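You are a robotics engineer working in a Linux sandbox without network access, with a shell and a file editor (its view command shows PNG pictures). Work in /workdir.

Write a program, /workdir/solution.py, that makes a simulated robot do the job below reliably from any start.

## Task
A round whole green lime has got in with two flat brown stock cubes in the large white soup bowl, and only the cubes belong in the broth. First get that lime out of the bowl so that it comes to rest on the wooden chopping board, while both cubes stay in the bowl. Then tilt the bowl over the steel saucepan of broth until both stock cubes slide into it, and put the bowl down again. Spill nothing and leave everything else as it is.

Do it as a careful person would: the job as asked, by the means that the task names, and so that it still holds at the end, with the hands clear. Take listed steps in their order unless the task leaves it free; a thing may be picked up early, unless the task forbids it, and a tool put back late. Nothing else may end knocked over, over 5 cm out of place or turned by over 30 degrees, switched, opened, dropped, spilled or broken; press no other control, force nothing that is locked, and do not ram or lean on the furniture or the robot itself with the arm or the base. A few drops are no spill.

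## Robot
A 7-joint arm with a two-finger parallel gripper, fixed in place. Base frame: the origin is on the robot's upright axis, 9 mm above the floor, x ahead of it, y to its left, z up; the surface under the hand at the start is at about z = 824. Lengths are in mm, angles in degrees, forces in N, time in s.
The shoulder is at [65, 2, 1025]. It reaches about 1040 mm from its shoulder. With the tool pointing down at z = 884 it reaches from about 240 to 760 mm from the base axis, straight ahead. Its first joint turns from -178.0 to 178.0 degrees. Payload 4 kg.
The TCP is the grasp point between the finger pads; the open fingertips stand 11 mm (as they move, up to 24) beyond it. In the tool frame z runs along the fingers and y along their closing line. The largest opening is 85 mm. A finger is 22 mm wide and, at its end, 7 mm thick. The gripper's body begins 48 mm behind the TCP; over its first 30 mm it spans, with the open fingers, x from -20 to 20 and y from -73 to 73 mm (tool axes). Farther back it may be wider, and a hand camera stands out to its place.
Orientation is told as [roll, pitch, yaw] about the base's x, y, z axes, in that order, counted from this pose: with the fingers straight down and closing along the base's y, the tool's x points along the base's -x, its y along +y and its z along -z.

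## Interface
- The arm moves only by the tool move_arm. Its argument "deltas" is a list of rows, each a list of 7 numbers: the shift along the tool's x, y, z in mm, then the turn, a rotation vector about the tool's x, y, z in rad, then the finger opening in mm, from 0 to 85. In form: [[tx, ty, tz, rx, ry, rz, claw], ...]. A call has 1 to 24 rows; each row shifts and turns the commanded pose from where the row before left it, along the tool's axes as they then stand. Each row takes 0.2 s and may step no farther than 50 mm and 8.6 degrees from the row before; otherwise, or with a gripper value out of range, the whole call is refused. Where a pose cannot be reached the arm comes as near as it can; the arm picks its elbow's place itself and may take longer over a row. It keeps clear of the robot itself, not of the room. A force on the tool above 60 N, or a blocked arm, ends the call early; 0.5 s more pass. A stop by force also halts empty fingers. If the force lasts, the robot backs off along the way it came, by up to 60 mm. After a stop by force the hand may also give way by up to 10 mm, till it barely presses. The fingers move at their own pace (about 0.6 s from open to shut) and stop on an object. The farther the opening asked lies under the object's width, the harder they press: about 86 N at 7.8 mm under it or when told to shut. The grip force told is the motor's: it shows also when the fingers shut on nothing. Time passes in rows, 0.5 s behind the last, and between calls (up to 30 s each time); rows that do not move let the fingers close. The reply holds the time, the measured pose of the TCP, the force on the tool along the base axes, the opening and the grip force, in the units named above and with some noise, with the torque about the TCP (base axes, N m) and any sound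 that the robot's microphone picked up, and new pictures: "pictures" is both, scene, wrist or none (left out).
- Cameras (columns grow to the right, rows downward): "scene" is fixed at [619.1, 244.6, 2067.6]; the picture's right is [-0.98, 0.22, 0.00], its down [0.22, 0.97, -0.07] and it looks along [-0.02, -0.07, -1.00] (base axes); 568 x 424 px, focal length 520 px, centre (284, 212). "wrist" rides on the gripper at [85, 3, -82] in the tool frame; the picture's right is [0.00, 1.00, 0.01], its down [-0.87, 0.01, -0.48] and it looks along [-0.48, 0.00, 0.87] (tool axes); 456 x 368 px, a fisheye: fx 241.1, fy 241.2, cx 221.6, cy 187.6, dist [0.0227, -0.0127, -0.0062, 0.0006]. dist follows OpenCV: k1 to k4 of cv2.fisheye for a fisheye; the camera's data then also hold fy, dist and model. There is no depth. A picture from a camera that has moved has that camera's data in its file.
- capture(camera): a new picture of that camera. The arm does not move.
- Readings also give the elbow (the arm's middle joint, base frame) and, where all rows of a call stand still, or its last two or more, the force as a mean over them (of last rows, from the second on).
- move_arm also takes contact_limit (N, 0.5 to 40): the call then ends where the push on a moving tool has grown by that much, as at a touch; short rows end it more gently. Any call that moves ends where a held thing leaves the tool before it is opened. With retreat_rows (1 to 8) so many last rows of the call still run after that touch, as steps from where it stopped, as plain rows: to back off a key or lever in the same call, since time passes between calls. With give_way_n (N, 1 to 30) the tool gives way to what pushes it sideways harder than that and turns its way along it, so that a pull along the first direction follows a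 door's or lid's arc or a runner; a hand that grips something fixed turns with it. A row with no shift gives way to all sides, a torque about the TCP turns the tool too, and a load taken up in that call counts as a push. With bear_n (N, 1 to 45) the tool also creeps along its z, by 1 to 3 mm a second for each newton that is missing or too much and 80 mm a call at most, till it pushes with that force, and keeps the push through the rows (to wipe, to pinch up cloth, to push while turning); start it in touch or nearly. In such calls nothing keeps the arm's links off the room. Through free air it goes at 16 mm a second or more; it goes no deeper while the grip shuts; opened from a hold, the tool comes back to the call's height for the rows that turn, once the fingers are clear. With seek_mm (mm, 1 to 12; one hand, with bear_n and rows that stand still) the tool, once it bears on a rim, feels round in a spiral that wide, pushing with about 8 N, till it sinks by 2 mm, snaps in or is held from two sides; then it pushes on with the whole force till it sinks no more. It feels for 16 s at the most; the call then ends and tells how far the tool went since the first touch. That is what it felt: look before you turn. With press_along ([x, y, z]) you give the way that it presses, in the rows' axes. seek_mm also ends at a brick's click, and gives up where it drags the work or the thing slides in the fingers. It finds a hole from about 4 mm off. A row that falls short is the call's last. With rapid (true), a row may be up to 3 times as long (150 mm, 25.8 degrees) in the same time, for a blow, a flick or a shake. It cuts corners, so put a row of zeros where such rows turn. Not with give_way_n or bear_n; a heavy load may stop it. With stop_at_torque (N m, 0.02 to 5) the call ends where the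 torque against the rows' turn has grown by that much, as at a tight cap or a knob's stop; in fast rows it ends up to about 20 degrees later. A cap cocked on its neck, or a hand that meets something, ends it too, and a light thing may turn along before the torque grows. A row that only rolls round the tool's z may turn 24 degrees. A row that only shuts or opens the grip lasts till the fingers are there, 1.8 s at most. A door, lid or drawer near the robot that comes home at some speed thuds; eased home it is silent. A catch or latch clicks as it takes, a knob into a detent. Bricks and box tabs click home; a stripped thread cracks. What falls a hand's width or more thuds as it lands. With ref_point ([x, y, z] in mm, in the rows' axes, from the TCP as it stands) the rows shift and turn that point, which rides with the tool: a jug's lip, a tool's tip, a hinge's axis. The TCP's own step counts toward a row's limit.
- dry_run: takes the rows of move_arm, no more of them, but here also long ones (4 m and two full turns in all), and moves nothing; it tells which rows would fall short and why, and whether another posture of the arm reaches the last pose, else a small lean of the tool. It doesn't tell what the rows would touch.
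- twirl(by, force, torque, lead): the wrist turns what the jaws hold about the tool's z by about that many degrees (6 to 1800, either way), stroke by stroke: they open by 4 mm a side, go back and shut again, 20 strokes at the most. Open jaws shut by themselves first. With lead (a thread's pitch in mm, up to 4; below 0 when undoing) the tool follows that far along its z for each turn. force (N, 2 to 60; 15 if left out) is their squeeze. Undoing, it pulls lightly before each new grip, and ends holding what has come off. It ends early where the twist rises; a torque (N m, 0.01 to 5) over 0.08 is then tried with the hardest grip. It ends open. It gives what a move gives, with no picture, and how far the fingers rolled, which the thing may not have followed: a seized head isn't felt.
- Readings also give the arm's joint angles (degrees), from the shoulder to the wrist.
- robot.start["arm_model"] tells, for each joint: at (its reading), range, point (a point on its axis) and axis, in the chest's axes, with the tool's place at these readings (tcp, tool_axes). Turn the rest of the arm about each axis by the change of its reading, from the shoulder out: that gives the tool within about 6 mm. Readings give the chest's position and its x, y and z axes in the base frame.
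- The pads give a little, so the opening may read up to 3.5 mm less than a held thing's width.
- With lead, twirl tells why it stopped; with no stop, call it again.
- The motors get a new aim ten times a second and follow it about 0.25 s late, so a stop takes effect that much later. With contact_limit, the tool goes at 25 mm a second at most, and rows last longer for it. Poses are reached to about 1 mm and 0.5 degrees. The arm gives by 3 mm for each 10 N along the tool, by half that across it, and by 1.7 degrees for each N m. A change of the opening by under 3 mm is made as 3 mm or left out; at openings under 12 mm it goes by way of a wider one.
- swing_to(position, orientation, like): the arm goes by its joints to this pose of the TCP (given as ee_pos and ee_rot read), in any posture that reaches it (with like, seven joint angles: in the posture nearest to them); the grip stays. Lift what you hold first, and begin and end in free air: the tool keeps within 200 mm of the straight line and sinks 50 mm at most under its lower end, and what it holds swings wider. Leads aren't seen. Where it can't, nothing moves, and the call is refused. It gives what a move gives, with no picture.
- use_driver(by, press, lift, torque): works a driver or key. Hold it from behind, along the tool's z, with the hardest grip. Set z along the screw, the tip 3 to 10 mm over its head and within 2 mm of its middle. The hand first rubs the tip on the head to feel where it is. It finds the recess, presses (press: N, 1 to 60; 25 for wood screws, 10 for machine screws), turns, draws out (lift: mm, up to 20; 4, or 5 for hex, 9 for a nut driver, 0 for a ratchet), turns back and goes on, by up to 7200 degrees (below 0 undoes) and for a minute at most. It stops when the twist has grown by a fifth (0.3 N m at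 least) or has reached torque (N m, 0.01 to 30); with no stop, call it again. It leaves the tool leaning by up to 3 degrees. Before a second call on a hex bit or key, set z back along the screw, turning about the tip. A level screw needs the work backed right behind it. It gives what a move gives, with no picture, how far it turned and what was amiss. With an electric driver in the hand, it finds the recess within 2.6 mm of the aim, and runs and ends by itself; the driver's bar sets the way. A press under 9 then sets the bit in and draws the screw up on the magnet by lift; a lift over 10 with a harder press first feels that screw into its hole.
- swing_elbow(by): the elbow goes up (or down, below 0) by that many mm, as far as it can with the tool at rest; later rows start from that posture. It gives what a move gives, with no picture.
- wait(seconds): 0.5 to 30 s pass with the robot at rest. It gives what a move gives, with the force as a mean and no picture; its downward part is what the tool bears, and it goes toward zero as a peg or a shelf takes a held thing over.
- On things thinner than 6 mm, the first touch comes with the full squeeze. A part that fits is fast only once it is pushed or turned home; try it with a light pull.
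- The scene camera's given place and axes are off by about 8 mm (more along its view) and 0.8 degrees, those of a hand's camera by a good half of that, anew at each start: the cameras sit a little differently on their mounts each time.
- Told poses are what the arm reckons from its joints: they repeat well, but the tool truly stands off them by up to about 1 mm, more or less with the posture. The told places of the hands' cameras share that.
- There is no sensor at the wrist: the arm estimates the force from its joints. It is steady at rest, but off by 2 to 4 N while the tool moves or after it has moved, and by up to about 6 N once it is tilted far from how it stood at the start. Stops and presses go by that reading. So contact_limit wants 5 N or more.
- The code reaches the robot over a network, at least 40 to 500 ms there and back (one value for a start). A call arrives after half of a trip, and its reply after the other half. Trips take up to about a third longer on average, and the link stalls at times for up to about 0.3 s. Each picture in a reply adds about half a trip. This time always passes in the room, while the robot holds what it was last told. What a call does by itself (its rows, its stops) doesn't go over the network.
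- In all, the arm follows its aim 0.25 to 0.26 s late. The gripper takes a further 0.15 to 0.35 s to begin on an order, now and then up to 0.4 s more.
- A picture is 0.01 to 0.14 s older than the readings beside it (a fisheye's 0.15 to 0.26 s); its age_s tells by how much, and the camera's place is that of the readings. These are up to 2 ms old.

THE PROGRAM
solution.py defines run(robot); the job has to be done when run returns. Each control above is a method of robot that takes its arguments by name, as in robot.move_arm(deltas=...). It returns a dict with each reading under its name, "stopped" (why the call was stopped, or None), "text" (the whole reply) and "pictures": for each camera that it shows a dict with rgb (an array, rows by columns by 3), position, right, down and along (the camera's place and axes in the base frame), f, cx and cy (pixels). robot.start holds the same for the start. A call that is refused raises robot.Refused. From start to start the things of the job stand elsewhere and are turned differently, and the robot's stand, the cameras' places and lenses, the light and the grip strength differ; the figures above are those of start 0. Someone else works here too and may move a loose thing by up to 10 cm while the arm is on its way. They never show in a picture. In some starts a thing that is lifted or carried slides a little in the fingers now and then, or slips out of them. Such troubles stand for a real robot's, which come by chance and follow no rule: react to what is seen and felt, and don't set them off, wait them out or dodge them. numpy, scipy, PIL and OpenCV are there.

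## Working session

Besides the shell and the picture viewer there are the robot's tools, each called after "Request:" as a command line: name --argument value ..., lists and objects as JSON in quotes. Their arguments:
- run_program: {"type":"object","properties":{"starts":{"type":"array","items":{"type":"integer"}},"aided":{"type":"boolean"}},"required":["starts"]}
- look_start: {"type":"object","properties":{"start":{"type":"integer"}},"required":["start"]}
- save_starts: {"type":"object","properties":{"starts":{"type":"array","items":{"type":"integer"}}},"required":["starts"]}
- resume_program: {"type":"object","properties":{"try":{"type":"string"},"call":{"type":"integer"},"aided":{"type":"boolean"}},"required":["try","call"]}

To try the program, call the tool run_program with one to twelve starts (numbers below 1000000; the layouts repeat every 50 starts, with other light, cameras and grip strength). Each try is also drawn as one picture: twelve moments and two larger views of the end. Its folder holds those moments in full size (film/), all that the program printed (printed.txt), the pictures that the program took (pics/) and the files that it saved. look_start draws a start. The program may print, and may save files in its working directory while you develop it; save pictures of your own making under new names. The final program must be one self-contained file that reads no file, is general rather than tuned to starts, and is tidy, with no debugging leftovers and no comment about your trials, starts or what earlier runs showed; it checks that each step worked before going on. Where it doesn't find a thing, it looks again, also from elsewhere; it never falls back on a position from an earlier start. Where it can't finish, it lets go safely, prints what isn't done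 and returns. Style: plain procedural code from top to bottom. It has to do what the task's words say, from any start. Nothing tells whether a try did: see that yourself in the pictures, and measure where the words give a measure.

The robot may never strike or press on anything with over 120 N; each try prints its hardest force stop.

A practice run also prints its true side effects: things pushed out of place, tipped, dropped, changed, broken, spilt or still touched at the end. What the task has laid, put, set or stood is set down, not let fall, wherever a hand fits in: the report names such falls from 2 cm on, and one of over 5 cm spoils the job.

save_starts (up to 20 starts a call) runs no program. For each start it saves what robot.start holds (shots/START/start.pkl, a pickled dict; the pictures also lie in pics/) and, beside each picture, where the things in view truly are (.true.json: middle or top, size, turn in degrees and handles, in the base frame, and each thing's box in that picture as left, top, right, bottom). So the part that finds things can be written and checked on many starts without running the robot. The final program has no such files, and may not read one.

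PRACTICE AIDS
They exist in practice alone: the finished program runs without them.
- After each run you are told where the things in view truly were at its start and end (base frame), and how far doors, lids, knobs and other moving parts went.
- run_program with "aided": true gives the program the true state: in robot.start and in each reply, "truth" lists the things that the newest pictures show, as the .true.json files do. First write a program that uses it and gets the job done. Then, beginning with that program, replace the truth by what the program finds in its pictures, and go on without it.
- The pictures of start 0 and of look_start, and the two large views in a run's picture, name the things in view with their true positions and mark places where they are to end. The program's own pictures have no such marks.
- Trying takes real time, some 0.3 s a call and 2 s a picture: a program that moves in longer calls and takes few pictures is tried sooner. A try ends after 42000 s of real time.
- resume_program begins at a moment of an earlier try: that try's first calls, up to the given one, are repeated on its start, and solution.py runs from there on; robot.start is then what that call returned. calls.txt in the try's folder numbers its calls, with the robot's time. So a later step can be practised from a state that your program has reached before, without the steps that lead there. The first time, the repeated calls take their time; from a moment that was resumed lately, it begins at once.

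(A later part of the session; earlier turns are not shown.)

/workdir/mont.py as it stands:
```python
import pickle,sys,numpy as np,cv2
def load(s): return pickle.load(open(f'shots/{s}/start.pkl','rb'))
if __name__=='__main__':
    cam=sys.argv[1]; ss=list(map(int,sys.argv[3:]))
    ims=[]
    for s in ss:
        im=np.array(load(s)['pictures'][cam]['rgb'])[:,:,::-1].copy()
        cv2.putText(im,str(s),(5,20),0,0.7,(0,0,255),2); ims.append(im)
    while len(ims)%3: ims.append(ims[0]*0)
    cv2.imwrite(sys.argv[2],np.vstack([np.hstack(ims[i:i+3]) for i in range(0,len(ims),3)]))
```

```bash
cd /workdir; cat > lib0.py <<'E'
import pickle
import numpy as np, cv2
from scipy.spatial.transform import Rotation as Rot
DOWN=np.diag([-1.,1.,-1.])
LOG=[]
S={}
def note(r,tag=''):
    if 'ee_pos' in r: S['r']=r
    LOG.append((tag,r)); return r
def pose():
    r=S['r']; return np.array(r['ee_pos'],float), Rot.from_euler('xyz',r['ee_rot'],degrees=True).as_matrix()@DOWN
def turn(axis,deg): 
    a=np.array(axis,float); return Rot.from_rotvec(a/np.linalg.norm(a)*np.radians(deg)).as_matrix()
def down(yaw): return turn([0,0,1],yaw)@DOWN
def rows_to(targets,claw,step=45,dturn=8):
    p,R=pose(); rows=[]
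    for q,Q in targets:
        q=np.array(q,float)
        rv=Rot.from_matrix(R.T@Q).as_rotvec()
        n=int(max(1,np.ceil(np.linalg.norm(q-p)/step),np.ceil(np.degrees(np.linalg.norm(rv))/dturn)))
        d=(q-p)/n
        for i in range(n):
            rows.append([*map(float,R.T@d),*map(float,rv/n),float(claw)])
            R=R@Rot.from_rotvec(rv/n).as_matrix()
        p=q
    return rows
def go(robot,targets,claw,step=45,dturn=8,pictures=None,tag='',still=0,**kw):
    rows=rows_to(targets,claw,step,dturn)+[[0,0,0,0,0,0,float(claw)]]*still
    while rows:
        k=dict(kw)
        if len(rows)<=24 and pictures: k['pictures']=pictures
        r=note(robot.move_arm(deltas=rows[:24],**k),tag); rows=rows[24:]
        if r['stopped']: break
    print(tag,'t',r['t'],r['ee_pos'],r['ee_rot'],'err',np.round(pose()[0]-targets[-1][0],1) if targets else '','F',r['contact_force'],'w',r['width'],r['grip_force'],'j',r['joint angles'],r['stopped'])
    return r
def thing(r,name):
    return [t for t in r['truth'] if t['name']==name]
def dump():
    pickle.dump(LOG,open('log.pkl','wb'))
E
cat > exp1.py <<'E'
def run(robot):
    r=note(robot.start,'start')
    print(r['truth'])
    b=thing(r,'soup bowl')[0]; c=np.array(b['centre']); z0,z1=b['foot_top_z']
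    az=np.degrees(np.arctan2(c[1],c[0]-60))
    r=note(robot.swing_to(position=[c[0],c[1],z0+330],orientation=[0,0,az-90],like=[az,10,0,70,0,100,90]))
    print(r['text'])
    r=note(robot.capture(camera='wrist'),'cap'); print(r.keys(), r['text'])
    try:
        go(robot,[([c[0],c[1],z1+150],down(az-90))],85,pictures='both',tag='a')
        go(robot,[([c[0],c[1],z1+60],down(az-90))],85,pictures='wrist',tag='b')
        go(robot,[([c[0],c[1],z1+60],down(az-180))],85,pictures='wrist',tag='c')
        go(robot,[([c[0],c[1],z1+60],down(az-270))],85,pictures='wrist',tag='d')
        go(robot,[([c[0],c[1],z1+60],down(az-270))],60,pictures='wrist',tag='d60',still=3)
        go(robot,[([c[0],c[1],z1+60],down(az-270))],40,pictures='wrist',tag='d40',still=3)
        go(robot,[([c[0],c[1],z1+60],down(az-270))],0,pictures='wrist',tag='d0',still=3)
        R=down(az-270)
        for tilt in (25,50):
            Q=R@turn([0,1,0],-tilt)
            p=np.array([c[0],c[1],z1])-Q[:,2]*110
            go(robot,[(p,Q)],85,pictures='both',tag='tilt%d'%tilt)
        go(robot,[([c[0],c[1],z1+150],down(az-270))],85,tag='up')
    finally:
        dump()
E
cat lib0.py exp1.py > solution.py
```

```text
(no output)
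```

Request:
run_program --starts '[0]' --aided true

```text
start 0: the program ran to its end; ended at 28 s after 12 calls; force stops 0; side effects: none; picture: runs/002_start0/film.png
truly, at the start (base frame, mm): lime middle [422.0, 22.0, 860.0], turned -96.0 degrees; chopping board top [684.0, -53.0, 845.0], turned -96.0 degrees; soup bowl middle [424.0, 44.0, 856.0], turned -96.0 degrees; saucepan middle [677.0, 340.0, 878.0], turned 102.0 degrees; stock cube middle [439.0, 42.0, 837.0], turned -96.0 degrees; stock cube middle [408.0, 45.0, 837.0], turned -95.0 degrees; spring onion middle [580.0, 29.0, 852.0], turned -96.0 degrees; spring onion middle [615.0, 7.0, 852.0], turned -96.0 degrees; four zone key middle [360.0, 306.0, 829.0], slid to -0.0 (shut 0.0, open 1.0); teaspoon middle [650.0, 107.0, 851.0], turned -16.0 degrees; three zone key middle [364.0, 347.0, 829.0], slid to -0.0 (shut 0.0, open 1.0)
truly, at the end (base frame, mm): lime middle [422.0, 22.0, 860.0], turned -96.0 degrees; chopping board top [684.0, -53.0, 845.0], turned -96.0 degrees; soup bowl middle [424.0, 44.0, 856.0], turned -96.0 degrees; saucepan middle [677.0, 340.0, 878.0], turned 102.0 degrees; stock cube middle [439.0, 42.0, 837.0], turned -96.0 degrees; stock cube middle [408.0, 45.0, 837.0], turned -95.0 degrees; spring onion middle [580.0, 29.0, 852.0], turned -96.0 degrees; spring onion middle [615.0, 7.0, 852.0], turned -96.0 degrees; teaspoon middle [650.0, 107.0, 851.0], turned -16.0 degrees; spring onion leaf middle [625.0, -92.0, 849.0], turned to 0.0 degrees (shut -70.0, open 70.0); spring onion leaf middle [633.0, -86.0, 848.0], turned to 0.0 degrees (shut -70.0, open 70.0); ginger piece middle [684.0, 33.0, 856.0], turned -96.0 degrees; spring onion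 leaf middle [649.0, -107.0, 853.0], turned to -0.1 degrees (shut -70.0, open 70.0); spring onion leaf middle [669.0, -79.0, 849.0], turned to 0.0 degrees (shut -70.0, open 70.0); spring onion leaf middle [656.0, -102.0, 847.0], turned to -0.0 degrees (shut -70.0, open 70.0); spring onion leaf middle [666.0, -105.0, 854.0], turned to -0.1 degrees (shut -70.0, open 70.0)
truly, parts that move: four zone key slides from 0 (shut) to 1 (open) mm: -0 at the start, -0 to -0 on the way, -0 at the end; three zone key slides from 0 (shut) to 1 (open) mm: -0 at the start, -0 to -0 on the way, -0 at the end; spring onion leaf turns from -70 (shut) to 70 (open) degrees: 0 at the start, 0 to 0 on the way, 0 at the end; spring onion leaf turns from -70 (shut) to 70 (open) degrees: 0 at the start, 0 to 0 on the way, 0 at the end; spring onion leaf turns from -70 (shut) to 70 (open) degrees: -0.1 at the start, -0.1 to -0.1 on the way, -0.1 at the end; spring onion leaf turns from -70 (shut) to 70 (open) degrees: 0 at the start, 0 to 0 on the way, 0 at the end; spring onion leaf turns from -70 (shut) to 70 (open) degrees: -0 at the start, -0 to -0 on the way, -0 at the end; spring onion leaf turns from -70 (shut) to 70 (open) degrees: -0.1 at the start, -0.1 to -0.1 on the way, -0.1 at the end
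size': [96.0, 78.0, 15.0], 'yaw': -96.0, 'tilt': 0, 'foot_top_z': [845.0, 860.0]}, {'name': 'four zone key', 'centre': [360.0, 306.0, 829.0], 'handles': [[360.0, 306.0, 830.0]], 'moves': 'slides', 'axis': [0.0, 0.0, -1.0], 'now': -0.0, 'shut_open': [0.0, 1.0]}, {'name': 'teaspoon', 'centre': [650.0, 107.0, 851.0], 'size': [131.0, 28.0, 13.0], 'yaw': -16.0, 'tilt': 0, 'foot_top_z': [845.0, 858.0]}, {'name': 'three zone key', 'centre': [364.0, 347.0, 829.0], 'handles': [[364.0, 347.0, 830.0]], 'moves': 'slides', 'axis': [0.0, 0.0, -1.0], 'now': -0.0, 'shut_open': [0.0, 1.0]}]
t: 5.8
ee_pos: [424.2, 44.5, 1154.5]
ee_rot: [0.1, -0.1, -83.2]
contact_force: [0.6, 0.8, 2.0]
ft_torque: [-0.15, 0.0, 0.16]
width: 85.1
grip_force: 0.0
joint angles: [9.4, 7.1, 3.1, 79.0, -0.3, 93.8, 90.4]
elbow: [111.9, 3.1, 1442.0]
chest position: [-0.1, 0.0, 1024.8]
chest axes: [[1.0, 0.0, 0.0], [0.0, 1.0, 0.0], [0.0, 0.0, 1.0]]
dict_keys(['stopped', 'text', 'taken', 'truth', 'pictures']) taken
a t 7.6 [423.1, 43.5, 1035.8] [0.0, -0.1, -83.2] err [-0.9 -0.5 -1.2] F [-1.0, 1.8, 0.6] w 85.1 0.0 j [8.7, 8.9, 2.3, 98.6, -0.2, 72.4, 90.4] None
b t 9.1 [423.5, 44.3, 947.3] [-0.3, 0.0, -83.2] err [-0.5  0.3  0.3] F [-1.7, 2.1, 2.1] w 85.1 0.1 j [5.8, 14.7, -1.1, 109.1, 0.3, 56.5, 89.7] None
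c t 12.5 [424.6, 44.4, 948.0] [-0.1, 0.3, -173.0] err [0.6 0.4 1. ] F [0.9, 0.9, -1.2] w 85.1 0.2 j [17.6, 14.3, 13.5, 109.8, -4.2, 56.0, 4.8] None
d t 15.8 [423.4, 44.1, 946.0] [-0.1, 0.1, 96.8] err [-0.6  0.1 -1. ] F [-0.1, 1.1, 0.3] w 85.1 0.1 j [32.2, 15.4, 31.9, 110.5, -9.6, 56.5, -79.2] None
d60 t 17.6 [423.9, 43.8, 947.7] [0.3, -0.1, 97.0] err [-0.1 -0.2  0.7] F [-0.6, -0.3, 0.2] w 60.0 0.1 j [31.9, 15.7, 31.8, 109.9, -9.8, 57.4, -78.7] None
d40 t 19.4 [423.9, 43.6, 946.8] [-0.2, 0.0, 97.0] err [-0.1 -0.4 -0.2] F [1.1, 0.9, 1.7] w 40.5 0.2 j [32.1, 15.4, 31.8, 110.4, -9.6, 56.6, -79.0] None
d0 t 21.1 [424.3, 44.9, 946.6] [-0.1, 0.1, 97.0] err [ 0.3  0.9 -0.4] F [0.8, 0.9, 0.9] w 0.0 64.5 j [32.2, 15.5, 31.7, 110.4, -9.7, 56.6, -79.1] None
tilt25 t 22.9 [429.7, -2.5, 987.0] [0.2, -25.0, 97.0] err [ 0.1 -0.3  0.3] F [-1.6, 1.5, 0.4] w 85.1 0.2 j [4.2, 20.1, 31.3, 101.7, -31.4, 78.4, -44.9] None
tilt50 t 24.8 [434.5, -39.9, 957.4] [-0.4, -50.0, 97.1] err [ 0.4 -0.2 -0.3] F [-3.3, 2.1, -0.8] w 85.1 0.0 j [-17.7, 38.1, 26.6, 95.4, -44.0, 96.5, -23.5] None
up t 27.3 [424.5, 44.1, 1038.0] [0.2, -0.1, 96.7] err [0.5 0.1 1. ] F [-0.5, 1.2, 0.0] w 85.1 0.0 j [30.2, 9.4, 28.0, 98.6, -4.7, 73.3, -84.5] None
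```

```bash
cd /workdir; ls -R runs/002_start0 | head -60; cat > vl.py <<'E'
import pickle,sys,numpy as np,cv2,glob
def log(run): return pickle.load(open(glob.glob(f'runs/{run}*/**/log.pkl',recursive=True)[0],'rb'))
def sheet(ims,cols,path,sc=1):
    h=max(i.shape[0] for i in ims); w=max(i.shape[1] for i in ims)
    ims=[cv2.copyMakeBorder(i,0,h-i.shape[0],0,w-i.shape[1],0) for i in ims]
    while len(ims)%cols: ims.append(ims[0]*0)
    o=np.vstack([np.hstack(ims[i:i+cols]) for i in range(0,len(ims),cols)])
    cv2.imwrite(path,cv2.resize(o,None,fx=sc,fy=sc,interpolation=cv2.INTER_CUBIC if sc>1 else cv2.INTER_AREA))
if __name__=='__main__':
    ims=[]
    for tag,r in log(sys.argv[1]):
        for c,p in (r.get('pictures') or {}).items():
            if c in sys.argv[2]:
                im=p['rgb'][:,:,::-1].copy(); cv2.putText(im,tag,(5,20),0,0.6,(0,0,255),2); ims.append(im)
    sheet(ims,4,'v/a.png',float(sys.argv[3]) if len(sys.argv)>3 else 1)
E
python3 vl.py 002 wrist
```

```text
runs/002_start0:
calls.txt
film
film.png
log.pkl
pics
printed.txt
solution.py

runs/002_start0/film:
00_0s.png
01_6s.png
02_6s.png
03_8s.png
04_16s.png
05_16s.png
06_21s.png
07_21s.png
08_23s.png
09_25s.png
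10_25s.png
11_28s.png

runs/002_start0/pics:
000_scene.json
000_scene.png
000_wrist.json
000_wrist.png
003_wrist.json
003_wrist.png
004_scene.json
004_scene.png
004_wrist.json
004_wrist.png
005_wrist.json
005_wrist.png
006_wrist.json
006_wrist.png
007_wrist.json
007_wrist.png
009_wrist.json
009_wrist.png
010_wrist.json
010_wrist.png
011_wrist.json
011_wrist.png
013_scene.json
013_scene.png
013_wrist.json
013_wrist.png
014_scene.json
014_scene.png
014_wrist.json
014_wrist.png
```

View /workdir/v/a.png

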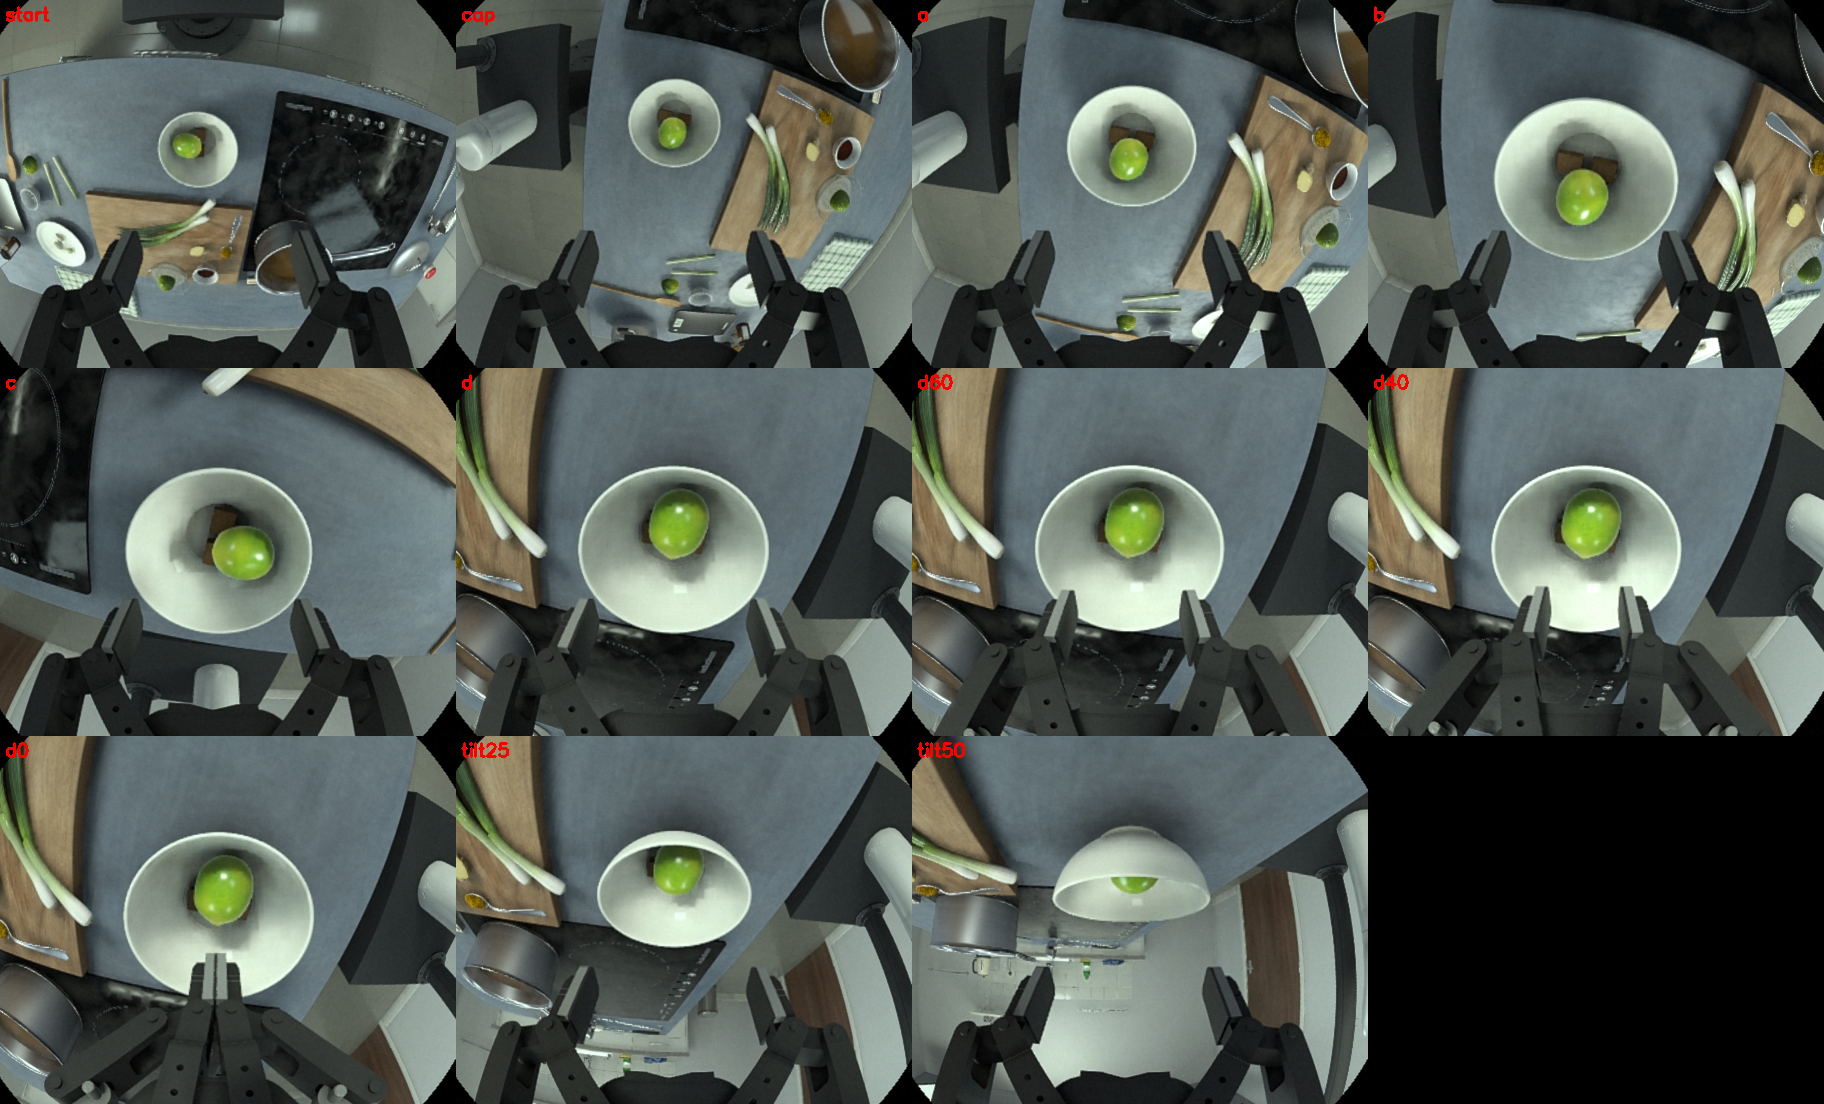

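```bash
cd /workdir; cat > geo.py <<'E'
import numpy as np, cv2
def axes(pic): return np.array([pic['right'],pic['down'],pic['along']],float)
def project(pic,P):
    q=(np.asarray(P,float)-pic['position'])@axes(pic).T
    rad=np.maximum(np.hypot(q[...,0],q[...,1]),1e-9)
    th=np.arctan2(rad,q[...,2])
    if 'dist' in pic:
        k=pic['dist']; t2=th*th
        s=th*(1+t2*(k[0]+t2*(k[1]+t2*(k[2]+t2*k[3]))))
    else: s=np.tan(np.minimum(th,1.5))
    return np.stack([pic['cx']+pic['f']*s*q[...,0]/rad,pic['cy']+pic.get('fy',pic['f'])*s*q[...,1]/rad],-1)
E
python3 - <<'E'
from geo import *; from vl import *
L=dict(log('002'))
p=L['tilt50']['pictures']['wrist']
c=np.array([424,44,824.]); d=c-p['position']; print(d); d[2]=0; d/=np.linalg.norm(d); t=np.cross([0,0,1],d)
a,z=np.meshgrid(np.arange(-90,90,.2),np.arange(90,-15,-.2))
P=c+a[...,None]*t+z[...,None]*np.array([0,0,1])
uv=project(p,P).astype(np.float32)
im=cv2.remap(p['rgb'],uv[...,0],uv[...,1],cv2.INTER_CUBIC)[:,:,::-1].copy()
# profile by carving: largest circle at each height inside the silhouette
rgb=p['rgb'].astype(float); m=((rgb[...,1]-rgb[...,2])>0).astype(np.uint8)
ang=np.linspace(0,2*np.pi,200)
for h in range(0,64,4):
    for r in np.arange(10,80,.5):
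        Q=c+np.c_[r*np.cos(ang),r*np.sin(ang),ang*0+h]
        u=project(p,Q)-.5; k=u[:,1]<140
        if k.any() and m[np.round(u[k,1]).astype(int),np.round(u[k,0]).astype(int)].mean()<0.93: break
    print(h,r)
for x in range(0,900,50): cv2.line(im,(x,0),(x,525),(0,0,255),1)
for y in range(0,525,50): cv2.line(im,(0,y),(900,y),(0,0,255),1)
b=cv2.resize(L['b']['pictures']['wrist']['rgb'][90:265,120:320,::-1],None,fx=3,fy=3,interpolation=cv2.INTER_CUBIC)
sheet([im,b],2,'v/a.png',.8)
E
```

```text
[ -21.2  201.2 -121.1]
0 27.0
4 30.5
8 35.0
12 38.5
16 42.0
20 45.0
24 49.0
28 52.5
32 55.5
36 57.5
40 60.0
44 62.0
48 64.5
52 67.0
56 70.5
60 75.5
```

View /workdir/v/a.png

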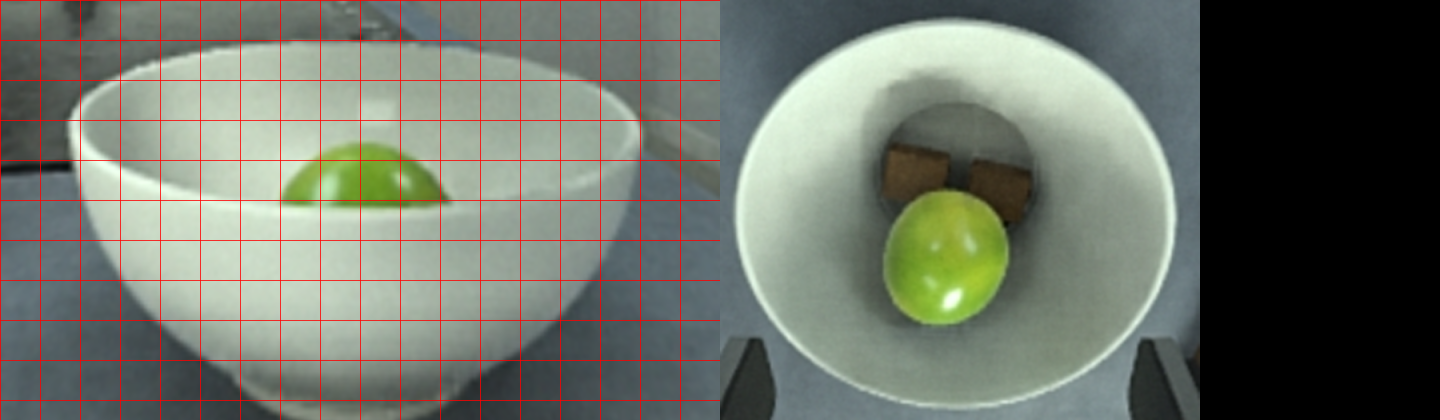

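```bash
cd /workdir; cat > kin.py <<'E'
import numpy as np
from lib0 import turn, Rot
Z=np.array([0,0,1.])
def hd(a): return np.array([np.cos(np.radians(a)),np.sin(np.radians(a)),0])
prof=np.array([(69,0),(66.5,-10),(63,-20),(58,-30),(50,-40),(39,-50),(30,-63)])
ang=np.arange(0,360,10)
hull=np.array([r*hd(a)+z*Z for r,z in prof for a in ang])
def traj(D,ztop,gam,al,beta=17,pitch=0):
    g=hd(180-gam); u=hd(-gam-al); pan=np.array([D,0,ztop])
    z=-(np.cos(np.radians(beta))*Z+np.sin(np.radians(beta))*g); x=-np.cross(Z,g); R=np.c_[x,np.cross(z,x),z]@turn([0,1,0],pitch)
    out=[]
    for t in range(0,126,5):
        T=turn(np.cross(Z,u),t)
        lip=pan-u*np.interp(t,[0,70],[-30,12])
        c=lip-T@(69*u); H=c+hull@T.T
        rr=np.hypot(*(H-pan)[:,:2].T)
        need=ztop+np.interp(rr,[40,65],[0,18])-H[:,2]
        c[2]+=need.max()
        out.append((t,c+T@(67*g),T@R))
    return out
if __name__=='__main__':
  for D,zt in((750,975),):
    for pitch in (0,):
      for al in (0,30,45,60,75,90):
        print(al,end=': ')
        for gam in (-30,-15,0,15,30,45,60,90,120):
            tr=traj(D,zt,gam,al,pitch=pitch)
            W=np.array([p-309.5*R[:,2]-[0,0,1025] for t,p,R in tr]); d=np.linalg.norm(W,axis=1)
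            print('%d:%d@%d z%d'%(gam,d.max(),tr[d.argmax()][0],W[-3,2]+1025-zt),end=' | ')
        print()
E
python3 kin.py
```

```text
0: -30:1077@125 z80 | -15:1102@125 z79 | 0:1110@125 z80 | 15:1102@125 z79 | 30:1077@125 z80 | 45:1037@125 z79 | 60:981@125 z80 | 90:841@0 z80 | 120:924@0 z80 | 
30: -30:1102@125 z61 | -15:1080@125 z60 | 0:1042@125 z61 | 15:989@125 z60 | 30:922@125 z61 | 45:844@125 z60 | 60:766@0 z61 | 90:857@0 z61 | 120:935@0 z61 | 
45: -30:1064@125 z38 | -15:1020@125 z38 | 0:963@125 z38 | 15:892@125 z38 | 30:812@125 z38 | 45:733@0 z38 | 60:775@0 z38 | 90:863@0 z38 | 120:937@0 z38 | 
60: -30:999@120 z8 | -15:938@120 z8 | 0:865@125 z8 | 15:784@125 z8 | 30:705@0 z8 | 45:741@0 z8 | 60:782@0 z8 | 90:867@0 z8 | 120:937@0 z8 | 
75: -30:917@115 z-25 | -15:844@120 z-25 | 0:762@125 z-25 | 15:686@0 z-25 | 30:713@0 z-25 | 45:749@0 z-25 | 60:788@0 z-25 | 90:869@0 z-25 | 120:934@0 z-25 | 
90: -30:831@110 z-62 | -15:751@120 z-62 | 0:677@0 z-62 | 15:694@0 z-62 | 30:721@0 z-62 | 45:755@0 z-62 | 60:792@0 z-62 | 90:868@0 z-62 | 120:929@0 z-62 | 
```

```bash
cd /workdir; cat > kin2.py <<'E'
from kin import *
from mont import load
M=load(0)['arm_model']; at=np.array(M['at']); PT=np.array(M['point'])+[0,0,1024.8]; AX=np.array(M['axis']); tcp=np.array(M['tcp'])+[0,0,1024.8]; TR=np.array(M['tool_axes']).T
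def fk(q):
    R=np.eye(3); t=np.zeros(3); ps=[];as_=[]
    for i in range(7):
        p=R@PT[i]+t; a=R@AX[i]; ps.append(p); as_.append(a)
        Q=turn(a,q[i]-at[i]); R=Q@R; t=Q@(t-p)+p
    e=R@tcp+t
    J=np.array([np.r_[np.cross(a,e-p)/300,a] for p,a in zip(ps,as_)]).T
    return e,R@TR,J
def ik(q,p,R):
    q=np.array(q,float)
    for i in range(100):
        e,Q,J=fk(q); err=np.r_[(p-e)/300,Rot.from_matrix(R@Q.T).as_rotvec()]
        if np.linalg.norm(err)<1e-4: break
        dq=J.T@np.linalg.solve(J@J.T+1e-4*np.eye(6),err); dq*=min(1,.1/abs(dq).max()); q+=np.degrees(dq)
    return q
def traj2(D,ztop,g0,g1,al,T1,beta=17,side=1):
    out=[]
    for t in range(0,131,5):
        gam=np.interp(t,[0,T1],[g0,g1])
        g=hd(180-gam); u=hd(-gam-al); pan=np.array([D+60,0,ztop])
        z=-(np.cos(np.radians(beta))*Z+np.sin(np.radians(beta))*g); x=-side*np.cross(Z,g); R=np.c_[x,np.cross(z,x),z]
        T=turn(np.cross(Z,u),t)
        lip=pan-u*10
        c=lip-T@(69*u); H=c+hull@T.T
        rr=np.hypot(*(H-pan)[:,:2].T)
        need=ztop+np.interp(rr,[40,65],[0,18])-H[:,2]
        c[2]+=need.max()
        out.append((t,c+T@(67*g),T@R))
    return out
if __name__=='__main__':
  for D,g0,g1,al,T1,side in ((800,0,135,0,90,1),(750,20,120,0,90,1),(750,20,120,0,90,-1),(750,40,120,0,80,1),(750,30,85,30,80,1),(640,40,120,0,80,1),(640,70,90,0,80,1)):
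    print(D,g0,g1,al,T1,side); q=[0,30,0,70,0,80,90*side]
    for t,p,R in traj2(D,975,g0,g1,al,T1,side=side):
        q=ik(q,p,R); W=p-309.5*R[:,2]
        if t%25==0: print('  ',t,np.round(q),np.round(W),round(np.linalg.norm(W-[60,0,1025])))
E
python3 kin2.py
```

```text
800 0 135 0 90 1
   0 [ 0. 36.  0. 56. -0. 71. 90.] [ 624.    0. 1352.] 652
   25 [  4.  61.  21.   1. -24. 120.  50.] [ 788.   55. 1398.] 820
   50 [  -1.   61.   93.    4. -131.  123.    5.] [ 878.  -69. 1367.] 890
   75 [ -12.   71.  118.    4. -174.   95.  -21.] [ 777. -201. 1272.] 784
   100 [   5.   88.  115.   65. -188.  105.  -22.] [ 633. -227. 1146.] 628
   125 [   6.   96.   97.   73. -209.  108.  -11.] [ 604. -256.  991.] 602
750 20 120 0 90 1
   0 [12. 32.  7. 64.  4. 69. 62.] [ 588.   81. 1352.] 626
   25 [  8.  58.  74.   7. -77. 122.  37.] [ 749.   67. 1398.] 786
   50 [   0.   65.  134.    7. -168.  120.    1.] [ 828.  -69. 1367.] 843
   75 [ -15.   71.  167.    1. -226.  100.  -16.] [ 760. -211. 1272.] 772
   100 [ -15.   99.  158.   52. -240.  100.  -38.] [ 650. -278. 1147.] 663
   125 [ -13.  112.  143.   57. -256.   97.  -29.] [ 629. -314.  991.] 651
750 20 120 0 90 -1
   0 [  12.   32.    7.   64.    4.   69. -118.] [ 588.   81. 1352.] 626
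   25 [   4.   61.   42.   -2.  -49.  124. -146.] [ 749.   67. 1398.] 786
   50 [  -5.   62.   94.   -2. -136.  121. -182.] [ 828.  -69. 1367.] 843
   75 [ -16.   70.  119.   -2. -178.  100. -196.] [ 760. -211. 1272.] 772
   100 [ -45.   71.  107.  -50. -197.   57. -184.] [ 650. -278. 1147.] 663
   125 [ -51.   90.   94.  -55. -205.   59. -165.] [ 629. -314.  991.] 651
750 40 120 0 80 1
   0 [20. 41. 13. 48.  5. 81. 39.] [ 629.  152. 1352.] 673
   25 [  5.  62.  33.  -2. -39. 121.  17.] [ 772.   82. 1398.] 808
   50 [  -6.   62.   87.   -2. -127.  114.  -13.] [ 810.  -71. 1367.] 828
   75 [ -20.   67.  111.  -12. -170.   86.  -24.] [ 718. -197. 1272.] 730
   100 [ -46.   76.   95.  -50. -182.   57.  -11.] [ 650. -278. 1147.] 663
   125 [ -51.   96.   81.  -55. -189.   58.    7.] [ 629. -314.  991.] 651
750 30 85 30 80 1
   0 [18. 41. 10. 47.  5. 80. 48.] [ 634.  147. 1352.] 677
   25 [  4.  61.   8.  -1. -20. 112.  31.] [ 717.   52. 1389.] 753
   50 [ -7.  64.  25.  -1. -62. 105.  15.] [ 725.  -78. 1351.] 745
   75 [-21.  91.  11. -52. -71.  98. -19.] [ 655. -178. 1252.] 661
   100 [-25. 109.  -1. -69. -80.  89. -20.] [ 605. -254. 1126.] 609
   125 [-21. 124. -14. -71. -94.  81.  -8.] [ 591. -284.  973.] 604
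640 40 120 0 80 1
   0 [25. 24. 11. 76. 10. 70. 32.] [ 519.  152. 1352.] 584
   25 [ 10.  46.   9.  29. -15. 108.  17.] [ 662.   82. 1398.] 713
   50 [ -7.  68.   1. -14. -41. 123. -17.] [ 700.  -71. 1367.] 729
   75 [-11.  92. -18. -62. -49. 124. -49.] [ 608. -197. 1272.] 633
   100 [-11. 106. -36. -81. -60. 120. -51.] [ 540. -278. 1147.] 567
   125 [ -7. 118. -53. -84. -75. 114. -44.] [ 519. -314.  991.] 557
640 70 90 0 80 1
   0 [28. 43. 19. 44.  4. 93.  6.] [ 619.  222. 1352.] 685
   25 [  9.  52.  10.  17. -17. 112.   4.] [ 679.   88. 1398.] 727
   50 [ -7.  62.  53.  -4. -93. 121.  -8.] [ 709.  -71. 1367.] 737
   75 [ -25.   74.   53.  -19. -123.  111.  -19.] [ 705. -217. 1272.] 724
   100 [ -31.   85.   42.  -17. -134.  111.  -16.] [ 700. -321. 1147.] 726
   125 [ -28.   91.   44.    3. -153.  120.   -7.] [ 700. -362.  991.] 736
```

```bash
cd /workdir; cat > kin3.py <<'E'
from kin2 import *
hand=np.array([[rx*np.cos(a),ry*np.sin(a),-z] for z,rx,ry in [(0,12,15),(25,20,45),(48,25,70),(78,40,70),(110,45,50),(150,50,50),(200,50,50),(260,55,55),(310,60,60)] for a in np.radians(np.arange(0,360,20))])
def traj3(D,ztop,gam,al,pitch,beta=17,tmax=120):
    out=[]
    for t in range(0,tmax+1,5):
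        g=hd(180-gam); u=hd(-gam-al); pan=np.array([D+60,0,ztop])
        z=-(np.cos(np.radians(beta))*Z+np.sin(np.radians(beta))*g); x=-np.cross(Z,g); R=np.c_[x,np.cross(z,x),z]@turn([0,1,0],-pitch)
        T=turn(np.cross(Z,u),t)
        lip=pan-u*12-[12,0,0]
        c=lip-T@(69*u); H=c+hull@T.T
        rr=np.hypot(*(H-pan)[:,:2].T)
        need=ztop+np.interp(rr,[40,65],[8,18])-H[:,2]
        c[2]+=need.max()
        out.append((t,c+T@(67*g),T@R))
    return out
if __name__=='__main__':
 D=760
 for pitch in (0,10,20):
  for al in (45,60,75,90):
    print(pitch,al,end=': ')
    for gam in (-15,0,10,20,30,40):
        tr=traj3(D,975,gam,al,pitch)
        W=np.array([p-309.5*R[:,2]-[60,0,1025] for t,p,R in tr]); d=np.linalg.norm(W,axis=1)
        t,p,R=tr[-1]; H=p+hand@R.T-[D+60,0,975]; rr=np.hypot(H[:,0],H[:,1])
        print('%d:%d@%d rim%d low%d'%(gam,d.max(),tr[d.argmax()][0],np.hypot(rr-92,H[:,2]).min(),H[:,2].min()),end=' | ')
    print()
 for D in (760,600):
  q=[0,30,0,70,0,80,90]
  for t,p,R in traj3(D,975,20,65,15):
    q=ik(q,p,R)
    if t%20==0: print(t,np.round(q))
E
python3 kin3.py
```

```text
0 45: -15:1017@120 rim31 low-40 | 0:959@120 rim32 low-40 | 10:914@120 rim33 low-40 | 20:863@120 rim34 low-40 | 30:808@120 rim36 low-40 | 40:750@120 rim37 low-40 | 
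0 60: -15:935@120 rim23 low-68 | 0:862@120 rim25 low-68 | 10:808@120 rim26 low-68 | 20:751@120 rim28 low-68 | 30:711@0 rim29 low-68 | 40:742@0 rim30 low-68 | 
0 75: -15:841@115 rim15 low-99 | 0:759@120 rim17 low-99 | 10:702@120 rim19 low-99 | 20:702@0 rim20 low-99 | 30:729@0 rim22 low-99 | 40:758@0 rim23 low-99 | 
0 90: -15:748@115 rim7 low-132 | 0:679@0 rim10 low-132 | 10:697@0 rim11 low-132 | 20:719@0 rim13 low-132 | 30:744@0 rim14 low-132 | 40:771@0 rim14 low-132 | 
10 45: -15:1041@120 rim40 low-7 | 0:989@120 rim41 low-8 | 10:947@120 rim42 low-8 | 20:899@120 rim43 low-8 | 30:846@120 rim44 low-8 | 40:790@120 rim45 low-8 | 
10 60: -15:963@120 rim34 low-28 | 0:892@120 rim35 low-28 | 10:840@120 rim37 low-28 | 20:783@120 rim38 low-28 | 30:745@0 rim39 low-28 | 40:781@0 rim40 low-28 | 
10 75: -15:863@120 rim27 low-56 | 0:781@120 rim29 low-56 | 10:722@120 rim31 low-56 | 20:728@0 rim32 low-56 | 30:762@0 rim33 low-56 | 40:797@0 rim35 low-56 | 
10 90: -15:756@120 rim17 low-87 | 0:687@0 rim20 low-87 | 10:714@0 rim22 low-87 | 20:745@0 rim23 low-87 | 30:777@0 rim24 low-87 | 40:810@0 rim25 low-87 | 
20 45: -15:1059@120 rim48 low27 | 0:1013@120 rim49 low26 | 10:975@120 rim50 low26 | 20:931@120 rim51 low26 | 30:881@120 rim52 low26 | 40:827@120 rim51 low26 | 
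20 60: -15:985@120 rim45 low14 | 0:918@120 rim46 low14 | 10:868@120 rim47 low14 | 20:813@120 rim48 low14 | 30:778@0 rim48 low14 | 40:819@0 rim48 low14 | 
20 75: -15:883@120 rim39 low-8 | 0:801@120 rim41 low-8 | 10:742@120 rim42 low-8 | 20:754@0 rim43 low-8 | 30:795@0 rim44 low-8 | 40:835@0 rim44 low-8 | 
20 90: -15:765@120 rim30 low-38 | 0:696@0 rim32 low-38 | 10:733@0 rim34 low-38 | 20:771@0 rim35 low-38 | 30:809@0 rim35 low-38 | 40:847@0 rim35 low-38 | 
0 [ 20.  58.  12.  14.  12. 103.  57.]
20 [  9.  56.   2.  11.  -0. 104.  58.]
40 [ -3.  56.  -8.  14. -13. 102.  60.]
60 [-14.  61. -18.  14. -25. 103.  62.]
80 [-18.  76. -39.  -5. -24. 114.  58.]
100 [-22.  82. -99.  -5.  18. 114.  60.]
120 [ -24.   89. -137.   -5.   37.  114.   59.]
0 [29. 28.  9. 72. 19. 78. 43.]
20 [14. 24.  4. 72. -0. 76. 56.]
40 [ -3.  24.   0.  73. -21.  77.  71.]
60 [-18.  30.  -3.  74. -38.  84.  85.]
80 [-30.  39.  -7.  72. -50.  93.  93.]
100 [-37.  51. -11.  69. -59. 103.  96.]
120 [-42.  64. -16.  66. -67. 111.  97.]
```

```bash
cd /workdir; sed -i 's/def traj3(D,ztop,gam,al,pitch,beta=17,tmax=120):/def traj3(D,ztop,gs,al,pitch,beta=17,tmax=120):/; s/        g=hd(180-gam); u=hd(-gam-al); pan=np.array(\[D+60/        gam=np.interp(t,[0,60,120],gs); g=hd(180-gam); u=hd(-gam-al); pan=np.array([D+60/' kin3.py; python3 - <<'E'
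from kin3 import *
for D,gs,al,pitch in ((800,(0,20,45),60,15),(800,(-10,15,50),60,15),(800,(-10,20,50),60,10),(800,(-10,10,40),70,15),(800,(-10,10,35),75,20),(800,(-10,5,30),80,20),(800,(-10,10,40),70,10),(560,(-10,10,40),70,15)):
    print(D,gs,al,pitch)
    tr=traj3(D,975,gs,al,pitch)
    W=np.array([p-309.5*R[:,2]-[60,0,1025] for t,p,R in tr]); d=np.linalg.norm(W,axis=1)
    t,p,R=tr[-1]; H=p+hand@R.T-[D+60,0,975]; rr=np.hypot(H[:,0],H[:,1])
    print('  ',np.round(d[::3]),'rim%d low%d'%(np.hypot(rr-92,H[:,2]).min(),H[:,2].min()))
    q=[0,30,0,70,0,80,90]; Q=[]
    for t,p,R in tr: q=ik(q,p,R); Q.append(q)
    print('  ',np.round(np.min(Q,0)),np.round(np.max(Q,0)))
E
```

```text
800 (0, 20, 45) 60 15
   [689. 737. 770. 787. 791. 778. 754. 720. 682.] rim45 low-7
   [ -21.   45. -169.  -45.   -6.   81.   52.] [ 16.  78.   7.  41.  87. 114.  80.]
800 (-10, 15, 50) 60 15
   [662. 723. 768. 794. 803. 787. 754. 705. 651.] rim45 low-7
   [ -21.   39. -166.  -57.   -1.   72.   51.] [ 13.  78.   4.  52.  83. 117.  87.]
800 (-10, 20, 50) 60 10
   [663. 723. 762. 780. 778. 758. 725. 681. 636.] rim42 low-28
   [ -21.   39. -174.  -61.   -3.   72.   52.] [  9.  76.   1.  52.  93. 114.  92.]
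800 (-10, 10, 40) 70 15
   [673. 719. 750. 765. 767. 748. 715. 672. 626.] rim42 low-23
   [ -33.   42. -158.    0.   -1.   68.   33.] [ 13. 117.   4.  63.  80. 110.  86.]
800 (-10, 10, 35) 75 20
   [679. 720. 746. 755. 751. 732. 702. 664. 624.] rim44 low-8
   [ -46.   44. -125.    2.    1.   54.   45.] [ 17. 107.   6.  63.  57. 108.  84.]
800 (-10, 5, 30) 80 20
   [686. 717. 735. 742. 739. 718. 688. 650. 612.] rim41 low-17
   [ -51.   45. -106.    1.   -2.   45.   59.] [ 17. 101.   6.  67.  40. 106.  84.]
800 (-10, 10, 40) 70 10
   [674. 718. 746. 758. 758. 736. 702. 659. 616.] rim37 low-45
   [ -31.   41. -165.    1.   -6.   67.   32.] [ 10. 121.   2.  67.  85. 108.  89.]
560 (-10, 10, 40) 70 15
   [482. 523. 549. 560. 559. 539. 508. 467. 424.] rim42 low-23
   [-45.   9.  -7.  82. -82.  59.  69.] [ 18.  49.   2. 111.  21.  98. 133.]
```

```bash
cd /workdir; cat > exp2.py <<'E'
Z=np.array([0,0,1.])
def hd(a): return np.array([np.cos(np.radians(a)),np.sin(np.radians(a)),0])
def azi(p): return np.degrees(np.arctan2(p[1],p[0]-60))
prof=np.array([(69,0),(66.5,-10),(63,-20),(58,-30),(50,-40),(39,-50),(30,-63)])/69
TR={}
def upd(r):
    for n in ('lime','soup bowl','saucepan','chopping board'):
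        t=thing(r,n)
        if t:
            k='top' if 'top' in t[0] else 'centre'
            if n not in TR or np.linalg.norm(np.array(TR[n][k])-t[0][k])>1.5: print('      *',n,t[0][k],t[0]['yaw'],t[0].get('tilt'))
            TR[n]=t[0]
    return r
def run(robot):
    try: job(robot)
    finally: dump()
def job(robot):
    r=upd(note(robot.start,'start'))
    p,R=pose(); cam=R.T@(r['pictures']['wrist']['position']-p)
    def view(c,R,tag,claw=85,pictures='wrist'): return upd(go(robot,[(c-R@cam,R)],claw,pictures=pictures,tag=tag,still=1))
    def rim():
        b=TR['soup bowl']; return np.array([*b['centre'][:2],b['foot_top_z'][1]]), (b['size'][0]+b['size'][1])/4
    c,rad=rim(); az=azi(c); Y=az-90
    note(robot.swing_to(position=list(map(float,c+hd(az)*40+Z*280)),orientation=[0,0,Y],like=[az,10,0,70,0,100,90]))
    upd(go(robot,[],85,pictures='both',tag='v0',still=1))
    c,rad=rim()
    view(c+Z*200+hd(az+90)*50,down(Y-80)@turn([1,0,0],-22),'v1'); c,rad=rim()
    view(c+Z*200-hd(az+90)*50,down(Y-80)@turn([1,0,0],22),'v2'); c,rad=rim()
    view(c+Z*150+hd(az+90)*70,down(Y),'v3'); c,rad=rim()
    l=TR['lime']; lc=np.array(l['centre']); w=l['size'][1]
    ly=Y+(l['yaw']-Y+90)%180-90; R=down(ly)
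    upd(go(robot,[(lc+Z*75,R)],w+12,pictures='wrist',tag='pre',still=1))
    lc=np.array(TR['lime']['centre'])
    upd(go(robot,[(lc+Z*14,R)],w+12,step=10,contact_limit=7,tag='dn',pictures='wrist'))
    upd(go(robot,[],w-4,still=2,tag='grip',pictures='wrist'))
    upd(go(robot,[(lc+Z*130,R)],w-4,step=20,tag='lift',pictures='wrist'))
    b=TR['chopping board']; spot=np.array(b['top'])+hd(b['yaw'])*(b['size'][0]/2-55)+hd(b['yaw']-90)*(b['size'][1]/2-50)
    R=down(b['yaw'])
    upd(go(robot,[(spot+Z*190,R)],w-4,step=35,tag='board',pictures='both',still=1))
    upd(go(robot,[(spot+Z*60,R)],w-4,step=35,tag='board2',pictures='wrist',still=1))
    upd(go(robot,[(spot+Z*25,R)],w-4,step=2.5,contact_limit=5,tag='touch',pictures='wrist'))
    upd(go(robot,[],w+6,still=3,tag='open',pictures='wrist'))
    upd(go(robot,[],w+20,still=3,tag='open2',pictures='wrist'))
    upd(go(robot,[(spot+Z*130,R)],w+20,step=15,tag='away',pictures='wrist',still=1))
    s=TR['saucepan']; pr=s['size'][1]/2; pc=np.array(s['centre'])-hd(s['yaw'])*(s['size'][0]/2-pr); pc[2]=s['foot_top_z'][1]
    pa=azi(pc)
    go(robot,[(spot+Z*250-hd(azi(spot))*60,R)],85,tag='up')
    R=turn(hd(pa+90),-25)@down(pa-90)
    view(pc+Z*260-hd(pa)*200-hd(pa+90)*20,R,'p1')
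    view(pc+Z*200-hd(pa)*70+hd(pa+90)*70,R,'p2',pictures='both')
    c,rad=rim()
    view(c+Z*260+hd(az+90)*70,down(Y),'b1'); c,rad=rim()
    view(c+Z*160+hd(az+90)*70,down(Y),'b2'); c,rad=rim()
    be=np.radians(17); g=hd(180); z=-(np.cos(be)*Z+np.sin(be)*g); x=-np.cross(Z,g); RG=np.c_[x,np.cross(z,x),z]@turn([0,1,0],-20)
    PG=g*(rad-2)
    def tool(c,B): return c+B@PG,B@RG
    B0=turn(Z,az)
    p,R=tool(c,B0)
    upd(go(robot,[(p-R[:,2]*55,R)],30,tag='pre',pictures='both',still=1)); c,rad=rim(); p,R=tool(c,B0)
    go(robot,[(p,R)],30,step=10,contact_limit=7,tag='dn')
    upd(go(robot,[],0,still=2,tag='grip',pictures='wrist'))
    upd(go(robot,[tool(c+Z*30,B0)],0,step=8,tag='lift',pictures='wrist',still=3))
    hull=np.array([rad*(r*hd(a)+z*Z) for r,z in prof for a in range(0,360,10)])
    def pour(t):
        Bz=turn(Z,pa-np.interp(t,[0,60,120],[-10,8,30])); u=Bz@hd(-80); B=turn(np.cross(Z,u),t)@Bz
        cc=pc-u*12-hd(pa)*12-B@hd(-80)*rad; H=cc+hull@B.T
        cc[2]+=(pc[2]+np.interp(np.hypot(*(H-pc)[:,:2].T),[40,65],[5,18])-H[:,2]).max()
        return cc,B
    cc,B=pour(0)
    hi=c.copy(); hi[2]=cc[2]+60
    c1=pc-hd(pa)*130-hd(pa+90)*30; c1[2]=hi[2]+20
    upd(go(robot,[tool(hi,B0),tool(c1,turn(Z,pa))],0,step=25,tag='near',pictures='both',still=1))
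    upd(go(robot,[tool(cc+Z*20,B),tool(cc,B)],0,step=25,tag='over',pictures='wrist',still=1))
    t0=0
    for t1 in (60,80,90,100,110,120):
        r=go(robot,[tool(*pour(t)) for t in np.arange(t0+5,t1+1,5)],0,step=25,tag='t%d'%t1,pictures='wrist',still=2); t0=t1
        print('      cubes',[np.round(np.array(t['centre'])-pc) for t in thing(r,'stock cube')],[t['tilt'] for t in thing(r,'soup bowl')])
    go(robot,[tool(*pour(t)) for t in np.arange(114,-1,-6)],0,tag='back')
    hi[2]=cc[2]+10
    upd(go(robot,[tool(hi,B0),tool(c+Z*15,B0)],0,step=25,tag='home',pictures='wrist'))
    go(robot,[tool(c-Z*10,B0)],0,step=2.5,contact_limit=6,tag='touch')
    go(robot,[],30,still=2,tag='open')
    p,R=pose()
    go(robot,[(p-R[:,2]*60,R)],30,step=15,tag='out')
    view(c+Z*260+hd(az+90)*70,down(Y),'end',pictures='both')
E
sed -i "s/print(tag,'t',r\['t'\],r\['ee_pos'\],r\['ee_rot'\],'err'/print(tag,r['t'],'err'/; s/'j',r\['joint angles'\],r\['stopped'\])/np.round(r['joint angles']).astype(int),r['stopped'] or '',[l for l in r['text'].split('\\\\n') if 'sound' in l or 'hear' in l] or '')/" lib0.py; cat lib0.py exp2.py > solution.py; python3 -c "import solution"
```

```text
(no output)
```

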